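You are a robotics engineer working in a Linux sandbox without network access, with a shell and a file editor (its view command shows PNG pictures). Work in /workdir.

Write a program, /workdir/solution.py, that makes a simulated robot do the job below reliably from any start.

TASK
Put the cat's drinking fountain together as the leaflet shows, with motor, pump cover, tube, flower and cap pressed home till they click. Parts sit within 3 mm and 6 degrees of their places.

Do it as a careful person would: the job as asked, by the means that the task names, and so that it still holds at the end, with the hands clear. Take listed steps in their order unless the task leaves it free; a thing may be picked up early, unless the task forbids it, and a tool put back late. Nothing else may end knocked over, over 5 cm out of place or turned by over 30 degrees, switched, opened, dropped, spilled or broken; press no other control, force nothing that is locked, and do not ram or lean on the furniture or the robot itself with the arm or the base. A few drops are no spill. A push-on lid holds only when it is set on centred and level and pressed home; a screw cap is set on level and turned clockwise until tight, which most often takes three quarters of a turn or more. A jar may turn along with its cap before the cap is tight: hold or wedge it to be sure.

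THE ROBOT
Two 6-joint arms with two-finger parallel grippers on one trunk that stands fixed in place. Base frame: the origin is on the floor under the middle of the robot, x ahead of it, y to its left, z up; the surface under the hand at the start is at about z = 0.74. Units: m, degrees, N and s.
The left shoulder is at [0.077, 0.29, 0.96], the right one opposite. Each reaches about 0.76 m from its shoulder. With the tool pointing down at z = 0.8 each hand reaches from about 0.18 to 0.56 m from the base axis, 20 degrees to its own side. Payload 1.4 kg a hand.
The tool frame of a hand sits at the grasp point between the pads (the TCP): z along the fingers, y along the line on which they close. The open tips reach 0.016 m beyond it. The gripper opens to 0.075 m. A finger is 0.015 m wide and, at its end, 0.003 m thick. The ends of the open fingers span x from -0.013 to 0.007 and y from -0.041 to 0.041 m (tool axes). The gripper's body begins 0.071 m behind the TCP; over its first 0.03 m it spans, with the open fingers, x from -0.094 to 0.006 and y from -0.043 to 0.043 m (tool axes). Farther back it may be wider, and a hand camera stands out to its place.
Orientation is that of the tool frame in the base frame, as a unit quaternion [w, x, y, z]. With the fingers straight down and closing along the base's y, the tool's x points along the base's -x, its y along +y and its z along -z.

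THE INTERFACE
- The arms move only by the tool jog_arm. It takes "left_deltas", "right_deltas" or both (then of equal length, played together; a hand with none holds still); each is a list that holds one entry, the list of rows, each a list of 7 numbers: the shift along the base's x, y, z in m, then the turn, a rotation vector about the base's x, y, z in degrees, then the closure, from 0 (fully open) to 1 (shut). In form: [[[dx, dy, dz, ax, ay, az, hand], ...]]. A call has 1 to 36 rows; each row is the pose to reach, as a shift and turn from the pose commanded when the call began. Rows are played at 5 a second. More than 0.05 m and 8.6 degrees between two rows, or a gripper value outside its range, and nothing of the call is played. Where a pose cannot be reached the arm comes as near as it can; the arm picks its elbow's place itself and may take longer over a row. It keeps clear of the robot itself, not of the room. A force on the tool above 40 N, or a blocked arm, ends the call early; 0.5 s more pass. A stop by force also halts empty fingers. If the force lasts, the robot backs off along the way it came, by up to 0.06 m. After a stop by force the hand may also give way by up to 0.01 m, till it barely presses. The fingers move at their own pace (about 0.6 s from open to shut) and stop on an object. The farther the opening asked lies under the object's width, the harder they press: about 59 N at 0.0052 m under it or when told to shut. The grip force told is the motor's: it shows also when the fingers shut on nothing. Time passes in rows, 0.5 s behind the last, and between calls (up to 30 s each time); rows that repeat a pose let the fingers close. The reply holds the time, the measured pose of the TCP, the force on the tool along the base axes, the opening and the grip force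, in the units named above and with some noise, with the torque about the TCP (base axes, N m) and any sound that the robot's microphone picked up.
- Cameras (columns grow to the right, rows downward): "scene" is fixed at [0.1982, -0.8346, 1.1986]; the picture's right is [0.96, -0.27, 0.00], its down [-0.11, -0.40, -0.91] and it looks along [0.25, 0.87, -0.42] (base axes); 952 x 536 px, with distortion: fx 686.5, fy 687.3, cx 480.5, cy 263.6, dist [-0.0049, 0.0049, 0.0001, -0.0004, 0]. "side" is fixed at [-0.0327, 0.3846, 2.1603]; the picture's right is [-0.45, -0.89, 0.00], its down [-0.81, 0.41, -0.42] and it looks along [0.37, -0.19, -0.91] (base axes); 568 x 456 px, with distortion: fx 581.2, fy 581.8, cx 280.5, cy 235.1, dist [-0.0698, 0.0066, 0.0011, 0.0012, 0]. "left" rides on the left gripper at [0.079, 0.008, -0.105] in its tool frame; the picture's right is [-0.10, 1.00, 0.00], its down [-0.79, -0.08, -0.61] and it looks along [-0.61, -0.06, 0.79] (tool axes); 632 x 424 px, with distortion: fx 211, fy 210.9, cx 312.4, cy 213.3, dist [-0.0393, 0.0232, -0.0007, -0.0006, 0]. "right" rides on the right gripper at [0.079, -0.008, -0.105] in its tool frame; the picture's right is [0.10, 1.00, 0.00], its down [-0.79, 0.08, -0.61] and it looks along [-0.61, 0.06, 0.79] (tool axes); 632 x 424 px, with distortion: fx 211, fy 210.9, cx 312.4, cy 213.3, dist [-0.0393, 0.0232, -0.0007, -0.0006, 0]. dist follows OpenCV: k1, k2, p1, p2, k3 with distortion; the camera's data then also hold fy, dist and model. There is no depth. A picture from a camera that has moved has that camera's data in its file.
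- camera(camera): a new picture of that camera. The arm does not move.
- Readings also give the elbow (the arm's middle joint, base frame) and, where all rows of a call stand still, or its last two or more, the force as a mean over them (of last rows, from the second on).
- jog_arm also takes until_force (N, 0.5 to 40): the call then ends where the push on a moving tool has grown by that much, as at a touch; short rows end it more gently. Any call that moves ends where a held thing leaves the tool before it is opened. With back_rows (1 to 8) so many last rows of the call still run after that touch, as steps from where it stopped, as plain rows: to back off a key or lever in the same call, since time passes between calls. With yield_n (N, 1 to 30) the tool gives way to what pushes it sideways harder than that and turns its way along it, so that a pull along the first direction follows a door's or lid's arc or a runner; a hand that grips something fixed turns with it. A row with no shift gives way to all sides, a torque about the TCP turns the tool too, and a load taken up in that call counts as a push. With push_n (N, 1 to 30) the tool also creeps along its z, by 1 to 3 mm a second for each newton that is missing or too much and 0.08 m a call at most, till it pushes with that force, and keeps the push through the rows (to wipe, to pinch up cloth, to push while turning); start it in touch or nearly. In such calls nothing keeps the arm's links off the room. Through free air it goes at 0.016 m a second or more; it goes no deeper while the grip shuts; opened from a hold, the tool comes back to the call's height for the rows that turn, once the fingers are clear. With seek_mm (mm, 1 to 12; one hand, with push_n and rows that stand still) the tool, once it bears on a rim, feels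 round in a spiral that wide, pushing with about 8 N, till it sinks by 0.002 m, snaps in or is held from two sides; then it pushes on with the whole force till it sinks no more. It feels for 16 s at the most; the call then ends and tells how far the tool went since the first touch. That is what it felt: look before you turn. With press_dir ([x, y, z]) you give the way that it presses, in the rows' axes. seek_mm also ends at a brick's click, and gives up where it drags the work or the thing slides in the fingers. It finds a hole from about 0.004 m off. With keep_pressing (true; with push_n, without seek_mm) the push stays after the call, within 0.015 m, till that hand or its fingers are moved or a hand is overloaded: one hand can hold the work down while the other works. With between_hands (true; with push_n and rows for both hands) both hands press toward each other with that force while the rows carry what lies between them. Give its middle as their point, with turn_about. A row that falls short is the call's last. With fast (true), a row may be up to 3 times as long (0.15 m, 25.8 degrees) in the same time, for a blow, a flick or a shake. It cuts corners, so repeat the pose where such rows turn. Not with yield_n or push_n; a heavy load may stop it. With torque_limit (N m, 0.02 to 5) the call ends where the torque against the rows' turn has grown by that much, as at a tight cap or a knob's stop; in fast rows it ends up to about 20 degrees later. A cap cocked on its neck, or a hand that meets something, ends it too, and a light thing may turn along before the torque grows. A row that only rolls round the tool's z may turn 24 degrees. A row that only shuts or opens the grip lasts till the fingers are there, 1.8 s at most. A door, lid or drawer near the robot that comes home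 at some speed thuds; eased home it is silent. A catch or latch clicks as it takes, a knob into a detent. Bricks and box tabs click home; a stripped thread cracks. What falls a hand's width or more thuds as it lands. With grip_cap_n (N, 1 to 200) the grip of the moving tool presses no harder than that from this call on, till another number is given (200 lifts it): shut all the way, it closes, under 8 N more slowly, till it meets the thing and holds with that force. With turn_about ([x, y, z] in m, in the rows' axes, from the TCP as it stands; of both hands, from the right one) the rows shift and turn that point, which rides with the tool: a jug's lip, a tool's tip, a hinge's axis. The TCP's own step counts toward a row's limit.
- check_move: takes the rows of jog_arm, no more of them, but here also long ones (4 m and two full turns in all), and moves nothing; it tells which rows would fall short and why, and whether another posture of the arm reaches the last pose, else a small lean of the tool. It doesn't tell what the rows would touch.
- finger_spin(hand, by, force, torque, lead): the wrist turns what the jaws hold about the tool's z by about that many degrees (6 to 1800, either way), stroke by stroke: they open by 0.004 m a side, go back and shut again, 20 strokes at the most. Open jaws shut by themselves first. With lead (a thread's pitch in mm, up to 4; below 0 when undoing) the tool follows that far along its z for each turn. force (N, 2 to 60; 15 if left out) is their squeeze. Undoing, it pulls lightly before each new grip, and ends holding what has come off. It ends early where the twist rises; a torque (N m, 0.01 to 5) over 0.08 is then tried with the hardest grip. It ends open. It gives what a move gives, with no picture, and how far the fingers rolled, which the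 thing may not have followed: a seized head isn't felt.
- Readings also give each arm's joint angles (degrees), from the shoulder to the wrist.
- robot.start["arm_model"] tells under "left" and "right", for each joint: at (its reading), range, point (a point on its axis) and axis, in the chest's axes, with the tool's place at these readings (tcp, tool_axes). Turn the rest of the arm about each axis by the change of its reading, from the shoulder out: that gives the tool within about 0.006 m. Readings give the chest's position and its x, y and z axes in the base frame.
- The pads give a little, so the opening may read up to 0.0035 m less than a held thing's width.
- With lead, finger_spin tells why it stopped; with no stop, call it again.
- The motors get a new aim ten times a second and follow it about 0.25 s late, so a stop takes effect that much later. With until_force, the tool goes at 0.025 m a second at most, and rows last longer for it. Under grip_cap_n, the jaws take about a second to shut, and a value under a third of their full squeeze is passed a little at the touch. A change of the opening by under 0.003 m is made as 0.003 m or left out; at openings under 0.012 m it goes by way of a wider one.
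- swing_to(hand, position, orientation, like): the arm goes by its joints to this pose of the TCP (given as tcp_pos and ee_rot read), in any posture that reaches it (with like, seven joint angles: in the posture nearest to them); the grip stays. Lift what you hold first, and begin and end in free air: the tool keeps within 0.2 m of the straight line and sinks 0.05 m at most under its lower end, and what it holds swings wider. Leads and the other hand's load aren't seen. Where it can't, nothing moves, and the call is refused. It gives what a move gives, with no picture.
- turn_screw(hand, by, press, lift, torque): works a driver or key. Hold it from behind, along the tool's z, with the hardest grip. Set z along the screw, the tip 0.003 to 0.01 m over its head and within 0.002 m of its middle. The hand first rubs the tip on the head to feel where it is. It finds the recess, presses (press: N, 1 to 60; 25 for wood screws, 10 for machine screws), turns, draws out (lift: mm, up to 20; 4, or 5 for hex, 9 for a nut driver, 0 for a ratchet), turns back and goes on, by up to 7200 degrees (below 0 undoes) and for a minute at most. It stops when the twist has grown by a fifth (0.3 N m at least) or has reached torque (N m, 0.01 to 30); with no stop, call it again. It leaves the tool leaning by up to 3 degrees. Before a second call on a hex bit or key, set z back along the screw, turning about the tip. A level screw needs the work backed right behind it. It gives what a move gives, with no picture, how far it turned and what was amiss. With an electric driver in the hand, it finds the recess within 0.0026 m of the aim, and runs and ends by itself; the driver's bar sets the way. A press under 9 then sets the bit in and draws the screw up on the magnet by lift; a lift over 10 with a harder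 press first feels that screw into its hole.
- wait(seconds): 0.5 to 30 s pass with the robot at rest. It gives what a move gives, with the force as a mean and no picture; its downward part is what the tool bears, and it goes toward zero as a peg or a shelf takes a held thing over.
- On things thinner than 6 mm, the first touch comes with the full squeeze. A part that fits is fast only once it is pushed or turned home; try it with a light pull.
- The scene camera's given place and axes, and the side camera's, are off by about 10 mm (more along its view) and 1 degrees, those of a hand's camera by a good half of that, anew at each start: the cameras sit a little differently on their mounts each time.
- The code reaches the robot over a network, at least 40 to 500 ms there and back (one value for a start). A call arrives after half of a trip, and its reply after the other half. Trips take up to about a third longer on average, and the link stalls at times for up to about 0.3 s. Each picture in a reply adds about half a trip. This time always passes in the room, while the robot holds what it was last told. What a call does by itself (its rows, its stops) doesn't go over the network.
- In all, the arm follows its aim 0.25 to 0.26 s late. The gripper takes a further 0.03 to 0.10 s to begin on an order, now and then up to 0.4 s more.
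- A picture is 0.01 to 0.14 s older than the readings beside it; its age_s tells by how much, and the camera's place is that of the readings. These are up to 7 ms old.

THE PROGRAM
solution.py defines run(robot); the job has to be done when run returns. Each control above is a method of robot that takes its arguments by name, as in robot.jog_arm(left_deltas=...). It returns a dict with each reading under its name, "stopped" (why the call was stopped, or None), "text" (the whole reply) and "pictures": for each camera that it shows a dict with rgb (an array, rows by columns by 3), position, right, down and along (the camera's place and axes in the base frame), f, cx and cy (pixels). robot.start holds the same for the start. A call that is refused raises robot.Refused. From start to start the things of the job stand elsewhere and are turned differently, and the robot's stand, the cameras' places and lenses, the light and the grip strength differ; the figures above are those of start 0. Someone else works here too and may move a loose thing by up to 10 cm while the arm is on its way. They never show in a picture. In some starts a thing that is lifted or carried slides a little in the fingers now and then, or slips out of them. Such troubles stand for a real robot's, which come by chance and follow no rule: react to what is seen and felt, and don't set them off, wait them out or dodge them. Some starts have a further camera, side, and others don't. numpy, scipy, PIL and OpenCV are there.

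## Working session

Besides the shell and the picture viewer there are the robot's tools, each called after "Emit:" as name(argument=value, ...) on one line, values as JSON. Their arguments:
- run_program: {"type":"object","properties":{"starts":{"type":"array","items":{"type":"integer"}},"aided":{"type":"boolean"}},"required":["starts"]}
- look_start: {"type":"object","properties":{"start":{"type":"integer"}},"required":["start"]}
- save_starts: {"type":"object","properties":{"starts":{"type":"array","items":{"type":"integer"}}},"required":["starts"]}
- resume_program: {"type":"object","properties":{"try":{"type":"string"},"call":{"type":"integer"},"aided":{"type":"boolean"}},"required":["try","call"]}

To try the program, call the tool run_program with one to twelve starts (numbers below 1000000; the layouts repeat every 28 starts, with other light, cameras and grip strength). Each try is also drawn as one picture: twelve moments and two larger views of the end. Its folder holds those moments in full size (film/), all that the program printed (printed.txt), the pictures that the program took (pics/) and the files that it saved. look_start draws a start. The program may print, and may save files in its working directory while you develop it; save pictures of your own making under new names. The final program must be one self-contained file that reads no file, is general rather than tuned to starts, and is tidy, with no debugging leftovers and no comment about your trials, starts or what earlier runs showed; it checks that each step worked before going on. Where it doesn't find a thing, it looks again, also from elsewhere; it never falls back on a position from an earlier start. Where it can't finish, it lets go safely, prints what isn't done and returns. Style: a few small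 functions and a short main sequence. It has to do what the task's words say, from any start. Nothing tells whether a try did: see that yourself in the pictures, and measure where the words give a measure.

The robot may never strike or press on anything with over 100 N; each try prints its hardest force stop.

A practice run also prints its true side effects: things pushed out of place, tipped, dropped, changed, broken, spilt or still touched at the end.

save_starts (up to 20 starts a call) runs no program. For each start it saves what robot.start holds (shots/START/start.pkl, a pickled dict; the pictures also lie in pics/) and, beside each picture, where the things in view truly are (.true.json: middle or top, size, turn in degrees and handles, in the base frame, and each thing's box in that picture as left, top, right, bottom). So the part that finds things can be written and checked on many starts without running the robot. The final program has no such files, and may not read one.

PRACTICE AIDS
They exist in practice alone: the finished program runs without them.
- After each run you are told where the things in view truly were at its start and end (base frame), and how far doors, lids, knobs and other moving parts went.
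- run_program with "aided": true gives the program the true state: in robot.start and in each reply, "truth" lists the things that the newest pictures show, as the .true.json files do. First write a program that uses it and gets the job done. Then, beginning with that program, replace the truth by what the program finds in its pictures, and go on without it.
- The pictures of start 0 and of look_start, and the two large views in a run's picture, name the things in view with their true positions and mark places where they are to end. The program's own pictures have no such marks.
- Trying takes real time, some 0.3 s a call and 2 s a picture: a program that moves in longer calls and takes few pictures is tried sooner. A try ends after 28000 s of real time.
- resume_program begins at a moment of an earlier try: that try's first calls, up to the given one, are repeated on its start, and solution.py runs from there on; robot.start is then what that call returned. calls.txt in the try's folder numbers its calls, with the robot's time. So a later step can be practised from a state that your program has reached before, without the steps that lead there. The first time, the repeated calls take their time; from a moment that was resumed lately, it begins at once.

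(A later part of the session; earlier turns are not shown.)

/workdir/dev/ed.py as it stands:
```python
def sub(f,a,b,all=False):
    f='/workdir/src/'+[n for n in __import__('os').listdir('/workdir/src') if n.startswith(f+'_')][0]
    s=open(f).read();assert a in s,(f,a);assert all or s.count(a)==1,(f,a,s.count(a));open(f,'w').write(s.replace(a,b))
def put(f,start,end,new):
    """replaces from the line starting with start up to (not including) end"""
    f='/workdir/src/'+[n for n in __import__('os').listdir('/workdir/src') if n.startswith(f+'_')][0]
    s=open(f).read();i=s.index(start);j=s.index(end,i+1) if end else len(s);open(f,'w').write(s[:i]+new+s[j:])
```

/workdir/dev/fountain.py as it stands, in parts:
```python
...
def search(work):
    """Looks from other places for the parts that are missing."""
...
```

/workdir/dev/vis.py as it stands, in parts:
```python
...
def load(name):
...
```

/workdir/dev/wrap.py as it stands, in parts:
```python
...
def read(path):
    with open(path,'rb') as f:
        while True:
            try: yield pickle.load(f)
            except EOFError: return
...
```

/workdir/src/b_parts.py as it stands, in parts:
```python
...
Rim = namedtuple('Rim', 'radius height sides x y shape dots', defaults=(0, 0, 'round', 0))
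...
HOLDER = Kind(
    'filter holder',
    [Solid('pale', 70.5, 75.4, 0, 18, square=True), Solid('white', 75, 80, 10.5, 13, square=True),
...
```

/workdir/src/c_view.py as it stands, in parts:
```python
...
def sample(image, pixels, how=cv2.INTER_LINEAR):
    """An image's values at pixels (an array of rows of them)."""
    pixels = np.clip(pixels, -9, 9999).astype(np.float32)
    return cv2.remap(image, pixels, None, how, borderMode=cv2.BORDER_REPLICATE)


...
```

```bash
cd /workdir/dev; python - <<'E'
from ed import *
sub('c',"""    return cv2.remap(image, pixels, None, how, borderMode=cv2.BORDER_REPLICATE)""","""    if not pixels.size:
        return np.zeros(pixels.shape[:2] + image.shape[2:], image.dtype)
    return cv2.remap(image, pixels, None, how, borderMode=cv2.BORDER_REPLICATE)""")
E
cat > baapply.py <<'E'
import pickle,re
KEYS,d=pickle.load(open('ba.pkl','rb'));f='/workdir/src/b_parts.py';s=open(f).read()
def num(x):
    t='%g'%round(x,2);return t[1:] if t.startswith('0.') else t.replace('-0.','-.')
def block(m):
    b=m.group(0);name=re.search(r"'([^']*)'",b).group(1);D={k[2:]:x for k,x in zip(KEYS,d) if k[0]==name and k[1]!='flank'};Fl={k[2]:x[0] for k,x in zip(KEYS,d) if k[0]==name and k[1]=='flank'}
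    def rim(m):
        r,h=float(m[1]),float(m[2]);x=D[r,h];return 'Rim(%s, %s,'%(num(r+x[0]),num(h+x[1]))
    def sol(m): return m[0] if name in('basin','filter','filter holder') else '%s%s,'%(m[1],num(float(m[2])+Fl[float(m[2])]))
    return re.sub(r"(Solid\('\w+', [\d.]+, )([\d.]+),",sol,re.sub(r'Rim\((-?[\d.]+), (-?[\d.]+),',rim,b))
s=re.sub(r'^[A-Z]+ = Kind\(\n(?:    .*\n)+',block,s,flags=re.M);open(f,'w').write(s)
E
python ba.py
```

```text
basin squa 79.5 1 d -0.04 +0.72 91%+0.0 15%-0.1 | basin bead 77.3 68 d +0.03 +0.37 84%-0.0 83%+0.1 | basin roun 21 12.7 d +0.42 +0.06 63%+0.3 64%+0.1 | basin roun 24.5 14 d -0.11 +0.56 66%-0.2 50%+0.0 | basin roun 24.5 8 d -0.05 -0.02 62%+0.1 3%+0.1 | basin roun 20.6 8 d -0.43 +0.15 3%-0.3 51%-0.3 | basin roun 14.9 16.3 d -0.21 +0.37 86%-0.2 88%-0.2 | basin roun 17.9 16.3 d +0.01 +0.32 87%+0.0 85%+0.1 | basin roun 17.9 8 d -0.41 -0.30 59%-0.0 7%-0.2 | basin roun 14.9 8 d -0.29 -0.09 - 47%-0.3 | basin roun 2.4 49 d +0.01 +0.30 44%-0.0 50%+0.1 | basin flan 17.9 0 d -0.03 -0.00 - 70%-0.0 | basin flan 2.9 0 d -0.15 -0.00 - 58%-0.1 | motor roun 19.8 0.7 d -0.18 -0.22 65%-0.2 35%-0.3 | motor roun 20 24 d -0.16 -0.47 39%-0.1 90%-0.2 | motor roun 16.5 29.5 d -0.05 -0.51 76%+0.0 58%-0.2 | motor roun 6.9 29.5 d -0.06 -0.35 94%-0.0 79%-0.2 | motor flan 20 0 d -0.14 +0.00 - 55%-0.1 | rotor roun 6 0 d -0.01 +0.15 65%-0.2 70%+0.1 | rotor roun 11.5 16.5 d -0.25 +1.10 23%-0.3 51%+0.3 | rotor blad 11.5 29 d +0.00 -0.27 68%+0.5 85%+0.3 | rotor flan 11.5 0 d -0.13 +0.00 - 86%-0.0 | rotor flan 6 0 d +0.02 +0.00 - 79%+0.0 |  cover roun 20 0.3 d -0.07 -0.31 84%-0.1 63%+0.0 |  cover roun 19.8 22 d -0.02 -0.70 73%+0.1 87%-0.2 |  cover roun 6 22.3 d -0.12 -0.23 83%-0.1 48%-0.2 |  cover roun 5.7 33.4 d +0.12 -0.47 53%+0.3 56%+0.1 |  cover roun 3.2 34 d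 -0.09 +0.16 91%-0.3 87%+0.1 |  cover flan 20 0 d -0.11 -0.00 - 79%-0.1 |  cover flan 6 0 d -0.16 +0.00 - 61%-0.2 | sleeve roun 28 0.4 d -0.00 -0.11 89%-0.1 80%+0.2 | sleeve roun 27.8 32 d -0.00 -0.35 71%+0.1 97%-0.1 | sleeve roun 20.6 32 d -0.02 -0.09 97%-0.1 94%+0.0 | sleeve flan 28 0 d -0.10 -0.00 - 91%-0.1 | tube roun 14 0 d -0.08 +0.37 69%-0.1 90%+0.2 | tube roun 14 3 d +0.06 -0.17 83%+0.2 90%+0.0 | tube roun 9 75.3 d -0.10 -0.08 54%+0.1 68%-0.1 | tube roun 6.3 76 d -0.26 +0.17 81%-0.3 71%-0.2 | tube flan 9 0 d +0.01 +0.00 - 86%+0.0 | tridge roun 14 1 d -0.07 +0.06 86%-0.2 77%+0.2 | tridge roun 13.7 41.5 d -0.02 -0.30 70%+0.1 91%-0.2 | tridge flan 14 0 d -0.05 +0.00 - 87%-0.0 | float roun 12.8 0 d -0.03 +0.09 90%-0.1 66%+0.0 | float roun 12.9 18 d -0.13 -0.45 68%+0.1 92%-0.2 | float roun 3.6 18 d -0.12 -0.10 95%-0.1 97%-0.1 | float flan 12.9 0 d -0.14 +0.00 - 87%-0.1 | holder squa 80 12 d +0.32 +1.09 64%+0.1 79%+0.4 | holder squa 75.4 18 d +0.15 +0.43 90%+0.1 85%+0.1 | holder squa 70.5 18 d +0.12 +0.45 96%-0.1 99%-0.0 | holder roun 10 26.6 d -0.11 -0.05 94%+0.2 85%-0.3 | holder roun 14 26.6 d -0.03 -0.30 41%+0.3 50%-0.4 | holder roun 14 3 d -0.20 -0.42 63%+0.3 25%-0.4 | holder roun 21.6 7 d +0.02 +0.55 82%-0.2 96%+0.0 | holder roun 24.5 7 d +0.15 +0.46 88%+0.1 73%+0.2 | holder dots 15 3 d -0.03 -0.45 76%+0.3 64%-0.5 | holder flan 14 0 d -0.21 +0.00 - 60%-0.0 | filter roun 20.6 0.8 d -0.06 -0.02 87%-0.1 68%+0.0 | filter roun 20.6 16.6 d -0.08 -0.03 70%-0.0 94%+0.0 | filter roun 17.8 16.7 d -0.00 -0.24 99%+0.1 99%-0.1 | filter flan 17.8 0 d -0.14 +0.00 - 79%-0.1 | filter flan 20.6 0 d -0.04 +0.00 - 81%-0.0 | dish squa 80 21 d -0.10 -0.32 86%+0.1 81%+0.0 | dish squa 80 0 d -0.15 +0.07 80%-0.1 78%+0.2 | dish roun 10 35.3 d +0.03 +0.11 83%-0.2 84%+0.3 | dish roun 14 35 d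 -0.02 -0.25 38%+0.1 43%+0.1 | dish dots 50.4 17.7 d -0.19 -0.24 64%-0.3 76%-0.3 | dish dots 62.5 17.7 d -0.25 -0.27 62%-0.2 73%-0.2 | dish flan 14 0 d -0.03 +0.00 - 40%+0.1 | flower peta 28 18.6 d -0.02 -0.18 90%-0.0 92%-0.0 | flower roun 5.35 26.7 d +0.16 -0.20 62%+0.2 60%+0.2 | flower roun 5.35 18.8 d +0.00 +0.11 88%-0.2 58%+0.0 | cap roun 11 0 d -0.29 +0.25 91%-0.2 74%+0.0 | cap roun 10.8 15.2 d -0.14 +0.23 65%-0.0 97%-0.1 | cap flan 11 0 d -0.25 +0.00 - 79%-0.2 | 
```

```bash
cd /workdir; ls; wc -l src/*; ls dev; ls runs | tail -20
```

```text
dev
layouts.pkl
ov.py
ov2.py
pics
runs
shots
solution.py
src
start0
v
   98 src/a_geometry.py
  226 src/b_parts.py
  197 src/c_view.py
  107 src/d_find.py
  166 src/e_arm.py
   58 src/f_survey.py
  102 src/g_clear.py
   98 src/h_world.py
  168 src/i_plan.py
  199 src/j_act.py
  103 src/k_main.py
 1522 total
__pycache__
ba.pkl
ba.py
ba_im.pkl
baapply.py
c1.py
c2.py
c3.py
cam0.pkl
cam1.pkl
cam10.pkl
cam11.pkl
cam2.pkl
cam3.pkl
cam4.pkl
cam5.pkl
cam6.pkl
cam7.pkl
cam8.pkl
cam9.pkl
col.pkl
ds
dsl.py
e1.pkl
e1.py
e2.pkl
e2.py
e3.pkl
e4.pkl
e5.pkl
e6.pkl
e7.pkl
ed.py
f1.py
fing.pkl
fountain.py
g1.py
g2.py
k2.py
kin.py
lab.py
mkds.py
mod.py
o1.txt
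o2.txt
p
p.out
probe7.py
prof.pkl
prof.py
prof2.py
rb.py
rect.py
replay.py
s0.pkl
s1.pkl
s10.pkl
s11.pkl
s2.pkl
s3.pkl
s4.pkl
s5.pkl
s6.pkl
s7.pkl
s8.pkl
s9.pkl
sh2.py
sheet.py
show.py
stub.py
t1.py
t10.py
t11.py
t12.py
t13.py
t2.py
t3.py
t4.py
t5.py
t6.py
t7.py
t8.py
t9.py
tj.py
tj2.py
tj_012_start12.pkl
tj_012_start17.pkl
vis.py
wrap.py
011_start6
011_start7
011_start8
011_start9
012_start12
012_start17
012_start19
012_start2
013_start12
014_start12
015_start0
015_start12
015_start17
015_start19
015_start2
015_start5
015_start7
015_start9
016_start0
017_start0
```

```bash
cd /workdir; cat src/a_geometry.py src/b_parts.py src/c_view.py
```

```text
"""Put the cat's drinking fountain together, step by step as its leaflet shows.

The hand cameras find each part by colour and outline. The arms' readings are some millimetres
off, so every grasp and every insertion is aimed from pictures that show the part together with
the fingers or with its seat. Lengths are in millimetres and poses are 4 x 4 matrices.
"""
import re
from collections import namedtuple
from dataclasses import dataclass
from functools import cache

import cv2
import numpy as np
from numpy.linalg import inv, norm
from scipy import ndimage
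from scipy.optimize import least_squares
from scipy.spatial.transform import Rotation

TABLE = 740.0


class Trouble(Exception):
    """A step did not work."""


class Moved(Trouble):
    """A thing is elsewhere than was planned for."""


class Lost(Trouble):
    """A thing is not to be seen."""


# ---------------------------------------------------------------- poses

def shift(x=0.0, y=0.0, z=0.0):
    pose = np.eye(4)
    pose[:3, 3] = x, y, z
    return pose


def turn(axis, degrees):
    """The turn about an axis ('x', 'y' or 'z'), or one for each of many angles."""
    angle = np.radians(degrees)
    i, j = {'x': (1, 2), 'y': (2, 0), 'z': (0, 1)}[axis]
    pose = np.tile(np.eye(4), np.shape(angle) + (1, 1))
    pose[..., i, i] = pose[..., j, j] = np.cos(angle)
    pose[..., j, i], pose[..., i, j] = np.sin(angle), -np.sin(angle)
    return pose


def twist(step):
    """The pose that is shifted by step[:3] and turned by step[3:] (a rotation vector, degrees)."""
    pose = shift(*step[:3])
    pose[:3, :3] = Rotation.from_rotvec(step[3:], degrees=True).as_matrix()
    return pose


def step_between(start, end):
    """The shift and the turn (a rotation vector, degrees) that lead from one pose to another."""
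    rotation = Rotation.from_matrix(end[:3, :3] @ start[:3, :3].T)
    return np.r_[end[:3, 3] - start[:3, 3], rotation.as_rotvec(degrees=True)]


def shifted(poses, by):
    poses = np.array(poses)
    poses[..., :3, 3] += by
    return poses


def raised(poses, by):
    return shifted(poses, [0, 0, by])


def stepped(pose, step):
    """The pose after a shift and a turn about its own origin, both in the base frame."""
    result = shifted(pose, step[:3])
    result[:3, :3] = twist(step)[:3, :3] @ pose[:3, :3]
    return result


def apply(pose, points):
    return points @ np.swapaxes(pose[..., :3, :3], -1, -2) + (pose[:3, 3] if pose.ndim == 2 else pose[..., None, :3, 3])


def unit(vectors):
    return vectors / (norm(vectors, axis=-1, keepdims=True) + 1e-12)


def angle_of(y, x):
    return np.degrees(np.arctan2(y, x))


def pointing(heading, lean):
    """The tool's orientation: fingers down, leaning forward along a heading, closing level."""
    return turn('z', heading) @ turn('y', 180.0 - np.asarray(lean))


# ---------------------------------------------------------------- the parts

# How a picture changes from inside an edge to outside it (brightness and two hues), on a rim's near and far side.
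EITHER, DARKER, LIGHTER, WARMER = (0, 0, 0), (-1, 0, 0), (1, 0, 0), (-.2, 1, 1)
FOOT, TOP, RIDGE, HOLLOW = (EITHER, EITHER), (DARKER, EITHER), (DARKER, DARKER), (LIGHTER, LIGHTER)
# A solid is a ring or a square frame; a rim is an edge that shows in pictures, or a ring of so many dots.
Solid = namedtuple('Solid', 'colour inner outer low high x y square', defaults=(0, 0, False))
Rim = namedtuple('Rim', 'radius height sides x y shape dots', defaults=(0, 0, 'round', 0))


@dataclass(frozen=True, eq=False)
class Kind:
    name: str
    solids: list
    rims: list
    width: float = 0        # across the place where it is gripped
    grip: float = 0         # how far over its foot the fingertips stay
    mouth: float = 0        # height of its foot over the table when it meets its seat
    home: float = 0         # the same when it is home
    drop: float = 0         # how far over that it is let go, where the fingers have no room
    seats: tuple = ((0, 0),)
    clicks: bool = False
    turns: tuple = (0,)     # turns about the upright that colour alone does not tell apart

    @property
    def radius(self):
        return max(solid.outer for solid in self.solids)

    @property
    def height(self):
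        return max(solid.high for solid in self.solids)

    @property
    def square(self):
        return self.solids[0].square


CORNERS = ((38, 38), (-38, 38), (-38, -38), (38, -38))
BASIN = Kind(
    'basin',
    [Solid('teal', 75.8, 79.5, 0, 69.5, square=True), Solid('teal', 0, 79.5, 0, 8, square=True),
     Solid('teal', 20.6, 24.5, 7, 14.3), Solid('teal', 14.9, 17.9, 7, 16.3, 50), Solid('teal', 0, 2.9, 7, 48, -50)],
    [Rim(79.5, 1, FOOT, shape='square'), Rim(77.3, 68, (LIGHTER, WARMER), shape='bead'),
     Rim(21, 12.7, HOLLOW), Rim(24.5, 14, RIDGE), Rim(24.5, 8, HOLLOW), Rim(20.6, 8, RIDGE),
     Rim(14.9, 16.3, HOLLOW, 50), Rim(17.9, 16.3, RIDGE, 50), Rim(17.9, 8, HOLLOW, 50), Rim(14.9, 8, RIDGE, 50),
     Rim(2.4, 49, RIDGE, -50)],
    width=4, grip=50, turns=(0, 90, 180, 270))
MOTOR = Kind(
    'motor', [Solid('black', 6.9, 20, 0, 24), Solid('black', 6.9, 16.5, 23, 30)],
    [Rim(19.8, .7, HOLLOW), Rim(20, 24, (DARKER, LIGHTER)), Rim(16.5, 29.5, (DARKER, LIGHTER)), Rim(6.9, 29.5, HOLLOW)],
    width=40, grip=12, mouth=14.5, home=8, clicks=True)
ROTOR = Kind(
    'rotor', [Solid('pale', 0, 11.5, 16.5, 29), Solid('black', 0, 6, 0, 17)],
    [Rim(6, 0, HOLLOW), Rim(11.5, 16.5, RIDGE), Rim(11.5, 29, RIDGE, shape='blades')],
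    width=23, grip=20, mouth=38, home=20.5, turns=(0, 15, 30))
COVER = Kind(
    'pump cover', [Solid('grey', 0, 20, 0, 22), Solid('grey', 3.2, 6, 21, 34)],
    [Rim(20, .3, FOOT), Rim(19.8, 22, TOP), Rim(6, 22.3, HOLLOW), Rim(5.7, 33.4, TOP), Rim(3.2, 34, HOLLOW)],
    width=40, grip=8, mouth=49.5, home=32, clicks=True)
SLEEVE = Kind(
    'sleeve', [Solid('blue', 20.6, 28, 0, 32)],
    [Rim(28, .4, FOOT), Rim(27.8, 32, TOP), Rim(20.6, 32, HOLLOW)],
    width=56, grip=17, mouth=54, home=14.8)
TUBE = Kind(
    'tube', [Solid('pale', 6.3, 9, 2, 76), Solid('white', 6.3, 14, 0, 3)],
    [Rim(14, 0, RIDGE), Rim(14, 3, RIDGE), Rim(9, 75.3, TOP), Rim(6.3, 76, HOLLOW), Rim(7.2, 0, FOOT)],
    width=18, grip=50, mouth=66, home=54, clicks=True)
CARTRIDGE = Kind(
    'cartridge', [Solid('beige', 0, 14, 0, 42)],
    [Rim(14, 1, FOOT), Rim(13.7, 41.5, TOP)],
    width=28, grip=32, mouth=16.3, home=8, seats=((50, 0),))
FLOAT = Kind(
    'float', [Solid('red', 3.6, 12.9, 0, 18)],
    [Rim(12.8, 0, FOOT), Rim(12.9, 18, TOP), Rim(3.6, 18, HOLLOW)],
    width=26, grip=8, mouth=48, home=8, drop=25, seats=((-50, 0),))
HOLDER = Kind(
    'filter holder',
    [Solid('pale', 70.5, 75.4, 0, 18, square=True), Solid('white', 75, 80, 10.5, 13, square=True),
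     Solid('white', 0, 75, 0, 3, square=True), Solid('white', 10, 14, 2, 26.6)]
    + [Solid('white', 21.6, 24.5, 2, 7, x, y) for x, y in CORNERS],
    [Rim(80, 12, FOOT, shape='square'), Rim(75.4, 18, RIDGE, shape='square'), Rim(70.5, 18, HOLLOW, shape='square'),
     Rim(10, 26.6, HOLLOW), Rim(14, 26.6, TOP), Rim(14, 3, HOLLOW)]
    + [rim._replace(x=x, y=y) for x, y in CORNERS
       for rim in (Rim(21.6, 7, HOLLOW), Rim(24.5, 7, RIDGE), Rim(15, 3, HOLLOW, dots=8))],
    width=28, grip=10, mouth=130, home=59)
FILTER = Kind(
    'filter', [Solid('white', 0, 17.8, 0, 16.7), Solid('green', 17.8, 20.6, 0, 16.6)],
    [Rim(20.6, .8, FOOT), Rim(20.6, 16.6, TOP), Rim(17.8, 16.7, RIDGE)],
    width=42, grip=7, mouth=66.5, home=62, seats=CORNERS)
DISH = Kind(
    'dish',
    [Solid('grey', 78, 80, 0, 21, square=True), Solid('grey', 0, 80, 0, 17.7, square=True),
     Solid('grey', 10, 14, 17, 35)],
    [Rim(80, 21, FOOT, shape='square'), Rim(80, 0, FOOT, shape='square'), Rim(10, 35.3, HOLLOW), Rim(14, 35, TOP),
     Rim(50.4, 17.7, HOLLOW, dots=16), Rim(62.5, 17.7, HOLLOW, dots=24)],
    width=28, grip=21, mouth=121, home=72.7)
FLOWER = Kind(
    'flower', [Solid('white', 0, 26.5, 15, 18.6), Solid('white', 0, 13.3, 0, 16), Solid('white', 0, 5.35, 18, 26.7)],
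    [Rim(28, 18.6, FOOT, shape='petals'), Rim(5.35, 26.7, TOP), Rim(5.35, 18.8, HOLLOW)],
    width=11, grip=20, mouth=130, home=117.6, clicks=True, turns=(0, 15, 30))
CAP = Kind(
    'cap', [Solid('yellow', 0, 11, 0, 15.5)],
    [Rim(11, 0, FOOT), Rim(10.8, 15.2, TOP)],
    width=22, grip=4.5, mouth=144, home=136, clicks=True)
STEPS = [MOTOR, ROTOR, COVER, SLEEVE, TUBE, CARTRIDGE, FLOAT, HOLDER] + [FILTER] * 4 + [DISH, FLOWER, CAP]


@dataclass(eq=False)
class Thing:
    kind: Kind
    pose: np.ndarray        # of the middle of its foot, z along its axis
    failed: tuple = ()      # the arms and the tool's orientations with which it could not be taken

    @property
    def middle(self):
        return apply(self.pose, np.array([0, 0, self.kind.height / 2]))

    @property
    def lying(self):
        return abs(self.pose[2, 2]) < .6

    def edges(self, eye):
        """Its edges, in its own frame, for an eye there: points, directions along and outward, sides."""
        pieces = ([rim_points(rim, eye) for rim in self.kind.rims]
                  + [flank_points(solid, eye) for solid in self.kind.solids])
        points, along, outward, sides = map(np.concatenate, zip(*pieces))
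        return points, along, outward, sides * (self.pose[2, 2] > .6)


def spread(solid, flat):
    """How far points (x, y) lie from a solid's axis, in its own sense: round or square."""
    x, y = flat[..., 0] - solid.x, flat[..., 1] - solid.y
    return np.maximum(abs(x), abs(y)) if solid.square else np.hypot(x, y)


def outside(solid, points):
    """How far points (in the thing's frame) lie outside a solid, taken without its hole."""
    return np.maximum(spread(solid, points) - solid.outer, abs(points[..., 2] - (solid.low + solid.high) / 2)
                      - (solid.high - solid.low) / 2)


def resting(kind, lying=False):
    """The pose of a part that rests on the table with its middle over the origin."""
    if not lying:
        return shift(z=TABLE)
    corners = np.array([(side * solid.outer, 0, z - kind.height / 2) for solid in kind.solids
                        for z in (solid.low, solid.high) for side in (-1, 1)])
    tips = turn('y', np.arange(65, 116))
    depths = apply(tips, corners)[..., 2].min(1)
    return shift(z=TABLE - depths.max()) @ tips[depths.argmax()] @ shift(z=-kind.height / 2)


def hits(solid, points, eye, slack):
    """Which lines of sight from the points to the eye pass through the solid, shrunk by slack."""
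    way = eye - points
    way = np.where(abs(way) < 1e-6, 1e-6, way)
    reach = solid.outer - slack
    a = ([solid.x - reach, solid.y - reach, solid.low + slack] - points) / way
    b = ([solid.x + reach, solid.y + reach, solid.high - slack] - points) / way
    first, last = np.maximum(np.minimum(a, b).max(1), 0), np.minimum(np.maximum(a, b).min(1), 1)
    nearest = (([solid.x, solid.y] - points[:, :2]) * way[:, :2]).sum(1) / (way[:, :2] ** 2).sum(1)
    at_first, at_last, at_nearest = (spread(solid, points + way * t[:, None])
                                     for t in (first, last, np.clip(nearest, first, last)))
    inside_hole = np.maximum(at_first, at_last) < solid.inner + slack if solid.inner else False
    return (last > first) & (solid.square | (at_nearest < reach)) & ~np.asarray(inside_hole)


def rim_points(rim, eye):
    """Points along a rim with their outward directions."""
    radius, spacing = rim.radius, 2.5
    if rim.shape in ('square', 'bead'):
        along = np.arange(10 - radius, radius - 9, spacing)
        outward, sides = np.tile([1.0, 0, 0], (len(along), 1)), 4
        points = np.c_[np.full(len(along), radius), along, 0 * along]
    elif rim.shape == 'petals':
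        arc = np.radians(np.arange(-40, 41, 16))
        outward, sides = np.c_[np.cos(arc), np.sin(arc), 0 * arc], 8
        points = 10 * outward + [radius - 10, 0, 0]
    elif rim.shape == 'blades':
        along, face = np.tile([5.5, 7, 8.5, 10], 2), np.repeat([1.0, -1], 4)
        outward, sides = np.c_[0 * face, face, 0 * face], 8
        points = np.c_[along, .7 * face, 0 * face]
    elif rim.dots:
        arc = np.radians(np.arange(0, 360 * (norm(eye) < 260), 60))
        outward, sides = np.c_[np.cos(arc), np.sin(arc), 0 * arc], rim.dots
        points = (2 if rim.dots > 8 else 1.4) * outward + [radius, 0, 0]
    else:
        outward, sides = np.array([[1.0, 0, 0]]), max(12, int(2 * np.pi * radius / spacing))
        points = radius * outward
    turns = turn('z', np.arange(sides) * 360 / sides)
    points = apply(turns, points).reshape(-1, 3) + [rim.x, rim.y, rim.height]
    outward = apply(turns, outward).reshape(-1, 3)
    along = np.cross([0, 0, 1], outward)
    if rim.shape == 'bead':
        upward = unit(np.cross(along, eye - points))
        points = points + 1.8 * upward * np.sign(upward[:, 2:])
    near = (outward * (eye - points)).sum(1, keepdims=True) > 0
    return points, along, outward, np.where(near, *rim.sides)


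def flank_points(solid, eye):
    """Points along the two lines where a round solid's wall turns away from the eye."""
    toward = eye[:2] - [solid.x, solid.y]
    heights = np.arange(solid.low + 2.5, solid.high - 1, 1.8)
    if solid.square or norm(toward) < 1.2 * solid.outer or len(heights) < 4:
        heights = heights[:0]
    spread_by = np.arccos(min(1, solid.outer / (norm(toward) + 1e-9)))
    arc = np.repeat(np.arctan2(toward[1], toward[0]) + np.array([spread_by, -spread_by]), len(heights))
    outward = np.c_[np.cos(arc), np.sin(arc), 0 * arc]
    points = solid.outer * outward + np.c_[solid.x + 0 * arc, solid.y + 0 * arc, np.tile(heights, 2)]
    return points, 0 * points + [0, 0, 1], outward, 0 * points


def hidden(points, eye, things, owner=None):
    """Which points the things hide from the eye."""
    behind = np.zeros(len(points), bool)
    rays = unit(points - eye)
    for thing in things:
        near = norm(np.cross(rays, thing.middle - eye), axis=1) < 1.5 * thing.kind.radius + thing.kind.height / 2
        if near.any():
            frame = inv(thing.pose)
            for solid in thing.kind.solids:
                behind[near] |= hits(solid, apply(frame, points[near]), apply(frame, eye), .6 if thing is owner else -.5)
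    return behind



# ---------------------------------------------------------------- pictures

# The two edges of a finger that its camera sees against the room (tool axes, y from the pad).
FINGER_OUTER = np.array([(5.6, 2.4, 15.8), (5.7, 5.4, -.3), (5.8, 7.4, -11.6), (5.9, 12.9, -25.1),
                         (5.9, 18.7, -38.8), (5.9, 22.3, -47.7)])
FINGER_INNER = np.array([(6, .3, 16), (-5, 0, 15.7), (-13.2, .1, 7.1), (-18.5, .1, .8), (-31.3, 1, -13),
                         (-41.1, 1.6, -24)])
FINGER_ROOT = np.array([(7, 0, -68), (7, 23, -53), (7, 23, -68), (-94, 0, -68), (-94, 8, -68)])
PALM = np.array([(x, y, z) for x in (8, -90) for y in (-50, 50) for z in (-64, -110)])
TONES = np.float32([(1 / 3, .82, .47), (1 / 3, 0, -.94), (1 / 3, -.82, .47)])     # to brightness and two hues


def both_fingers(points, opening):
    points = points + [0, opening / 2, 0]
    return [points, points * [1, -1, 1]]


@dataclass(eq=False)
class Fingers:
    pose: np.ndarray
    opening: float

    def edges(self, eye):
        pieces = []
        for line, outward in ((FINGER_OUTER, 1), (FINGER_INNER, -1)):
            for points, sign in zip(both_fingers(line, self.opening), (outward, -outward)):
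                along = np.diff(points, axis=0)
                pieces += [(points[:-1] + share * along, unit(along), 0 * along + [0, sign, 0], 0 * along + LIGHTER)
                           for share in (.1, .3, .5, .7, .9)]
        return map(np.concatenate, zip(*pieces))


def sample(image, pixels, how=cv2.INTER_LINEAR):
    """An image's values at pixels (an array of rows of them)."""
    pixels = np.clip(pixels, -9, 9999).astype(np.float32)
    if not pixels.size:
        return np.zeros(pixels.shape[:2] + image.shape[2:], image.dtype)
    return cv2.remap(image, pixels, None, how, borderMode=cv2.BORDER_REPLICATE)


def contrast(before, after, side):
    """How strong the edges between two samples are; nothing where they change the wrong way."""
    change = after - before
    return np.sqrt(np.einsum('...i,...i', change, change)) * (np.einsum('...i,...i', change, np.float32(side)) >= 0)


def outline_mask(shape, pixel_sets):
    mask = np.zeros(shape[:2], np.uint8)
    for pixels in pixel_sets:
        cv2.fillConvexPoly(mask, cv2.convexHull(np.round(np.clip(pixels, -9999, 9999)).astype(np.int32)), 1)
    return mask


class View:
    """A hand camera's picture, with the best guess of where the tool truly was."""

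    def __init__(self, picture, tool, mount, opening=None):
        self.tool, self.mount = tool, mount
        self.focal = np.array([picture['f'], picture.get('fy', picture['f'])])
        self.centre = np.array([picture['cx'], picture['cy']])
        self.lens = np.array(picture.get('dist', [0] * 5), float)
        self.rgb = np.asarray(picture['rgb'], np.float32)
        self.smooth = cv2.GaussianBlur(self.rgb @ TONES / self.rgb.mean(), (0, 0), .6)
        covers = [] if opening is None else both_fingers(np.r_[FINGER_OUTER, FINGER_INNER, FINGER_ROOT], opening) + [PALM]
        mask = outline_mask(self.rgb.shape, [self.project(apply(tool, points)) for points in covers])
        mask[[0, -1]] = mask[:, [0, -1]] = 1
        self.clear = 1 - cv2.dilate(mask, np.ones((5, 5), np.uint8))

    @property
    def eye(self):
        return apply(self.tool, self.mount[:3, 3])

    def project(self, points):
        points = apply(inv(self.tool @ self.mount), points)
        depth = np.maximum(points[..., 2], .3 * np.hypot(points[..., 0], points[..., 1]) + 1e-6)
        x, y = points[..., 0] / depth, points[..., 1] / depth
        k1, k2, p1, p2, k3 = self.lens
        r = x * x + y * y
        stretch = 1 + r * (k1 + r * (k2 + r * k3))
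        bent = [x * stretch + 2 * p1 * x * y + p2 * (r + 2 * x * x), y * stretch + 2 * p2 * x * y + p1 * (r + 2 * y * y)]
        return np.stack(bent, -1) * self.focal + self.centre

    def shows(self, points):
        return sample(self.clear, self.project(points)[None], cv2.INTER_NEAREST)[0] > 0

    def find_edges(self, pixels, normals, side, reach):
        """How far along their normals the picture's edges lie from the pixels, and how sure each is."""
        steps = np.arange(-reach - 1, reach + 1.1, .5)
        lines = pixels[:, None] + normals[:, None] * steps[:, None]
        beside = (normals[:, ::-1] * [1, -1])[:, None]
        profile = sum(sample(self.smooth, lines + k * beside, cv2.INTER_CUBIC) for k in (-1, 0, 1)) / 3
        strength = contrast(profile[:, :-2], profile[:, 2:], side[:, None])
        low, middle, high, steps = strength[:, :-2], strength[:, 1:-1], strength[:, 2:], steps[2:-2]
        score = (middle >= np.maximum(low, high)) * np.minimum(middle, .15) * np.exp(-(steps / reach) ** 2)
        best = np.arange(len(pixels)), score.argmax(1)
        low, middle, high = low[best], middle[best], high[best]
        offset = steps[best[1]] + np.clip(.25 * (low - high) / np.minimum(low - 2 * middle + high, -1e-9), -.25, .25)
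        return offset, np.clip((middle - .012) / .05, 0, 1) * (score[best] > 0)


# ---------------------------------------------------------------- fitting outlines to a picture

# Things that move as one: the frame of their freedom, and how far they may be off in it (mm, degrees).
Body = namedtuple('Body', 'things frame doubt')
Edges = namedtuple('Edges', 'points normals side weight')
Match = namedtuple('Match', 'count share')


def visible_edges(view, thing, scene):
    points, along, outward, side = thing.edges(apply(inv(thing.pose), view.eye))
    keep = view.shows(apply(thing.pose, points))
    keep[keep] = ~hidden(apply(thing.pose, points[keep]), view.eye, scene, thing)
    at, ahead, outside = view.project(apply(thing.pose, np.array([points, points + .1 * along, points + .1 * outward])))
    normals = unit(ahead - at)[:, ::-1] * [1, -1]
    normals *= np.where(((outside - at) * normals).sum(1) < 0, -1, 1)[:, None]
    return Edges(points[keep], normals[keep], side[keep], np.minimum(6 * norm(ahead - at, axis=1), 1.5)[keep])


def gather(edges, things):
    """The edges of several things as one set, in the base frame."""
    placed = [edges[thing]._replace(points=apply(thing.pose, edges[thing].points)) for thing in things]
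    return Edges(*map(np.concatenate, zip(*placed)))


def best_shift(view, edges, frame, doubt):
    """The shift in a frame, within two and a half times the doubt, that lays the edges best on the picture's."""
    points, normals, side, _ = (values[::len(edges.points) // 160 + 1] for values in edges)
    if len(points) < 8 or max(doubt) < 1.5:
        return np.zeros(3)
    spacing = 1.2 if min(doubt) < 1.5 else 2.0
    counts = [int(2.5 * value / spacing) * (value >= 1.5) for value in doubt]
    shifts = spacing * np.stack(np.meshgrid(*[np.arange(-n, n + 1) for n in counts]), -1).reshape(-1, 3)
    pixels = view.project(points + (shifts @ frame[:3, :3].T)[:, None])
    across, along = (np.minimum(contrast(sample(view.smooth, pixels - 1.5 * way), sample(view.smooth, pixels + 1.5 * way), sign), .3)
                     for way, sign in ((normals, side), (normals[:, ::-1] * [1, -1], EITHER)))
    score = (across - .7 * along).mean(1) - .001 * ((shifts / np.maximum(doubt, 1.5)) ** 2).sum(1)
    return shifts[score.argmax()]


def fit(view, bodies, scene, tool_doubt=(0,) * 6, search=True):
    """Moves the bodies and the view's tool till the outlines lie on the picture's edges.

    Tells for each thing how many of its edge points should show, and which share of them does.
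    """
    things = list(dict.fromkeys(thing for body in bodies for thing in body.things))
    bodies = [Body(things, view.tool, tool_doubt)] + bodies
    doubt = np.maximum([body.doubt for body in bodies], 1e-3)
    moved = np.zeros(doubt.shape)

    def move(index, step):
        moved[index] += step
        frame = bodies[index].frame
        motion = frame @ twist(step) @ inv(frame)
        if index == 0:
            view.tool = inv(motion) @ view.tool
        else:
            for thing in bodies[index].things:
                thing.pose = motion @ thing.pose

    edges = {thing: visible_edges(view, thing, scene) for thing in things}
    if search:
        for index, body in enumerate(bodies):
            move(index, np.r_[best_shift(view, gather(edges, body.things), body.frame, doubt[index, :3]), 0, 0, 0])
        edges = {thing: visible_edges(view, thing, scene) for thing in things}
    owner = np.repeat(np.arange(len(things)), [len(edges[thing].side) for thing in things])
    if len(owner) == 0:
        return dict.fromkeys(things, Match(0, 0))
    members = [np.isin(owner, [things.index(thing) for thing in body.things])[:, None] for body in bodies]
    for reach in (4, 3, 2, 1.5, 1.5):
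        points, normals, side, worth = gather(edges, things)
        pixels = view.project(points)
        offset, sure = view.find_edges(pixels, normals, side, reach)
        slope = ((view.project(points + .01 * np.eye(3)[:, None]) - pixels) * normals).sum(-1).T / .01
        effect = np.hstack([member * np.c_[slope @ body.frame[:3, :3],
                                           np.radians(np.cross(points - body.frame[:3, 3], slope) @ body.frame[:3, :3])]
                            for member, body in zip(members, bodies)])
        steps, firmness = np.zeros(doubt.size), doubt.ravel() ** -2
        for _ in range(3):
            weight = worth * sure / (1 + ((offset - effect @ steps) * 3 / reach) ** 2)
            steps = np.linalg.solve(effect.T * weight @ effect + np.diag(firmness),
                                    effect.T @ (weight * offset) - firmness * moved.ravel())
        for index, step in enumerate(steps.reshape(-1, 6)):
            move(index, step)
    met = sure * (abs(offset) < .8)
    return {thing: Match((owner == k).sum(), met[owner == k].sum() / max(1, (owner == k).sum()))
            for k, thing in enumerate(things)}


def true_mount(picture, tool, opening):
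    """Where a camera sits on its gripper, from where it shows the fingers."""
    camera = shift(*1000 * np.array(picture['position']))
    camera[:3, :3] = Rotation.from_matrix(np.transpose([picture[key] for key in ('right', 'down', 'along')])).as_matrix()
    view, fingers = View(picture, tool, inv(tool) @ camera), Fingers(tool, opening)
    match = fit(view, [Body([fingers], camera, (5.5, 5.5, 5.5, .5, .5, .5))], [])[fingers]
    return inv(fingers.pose) @ camera, match.share
```

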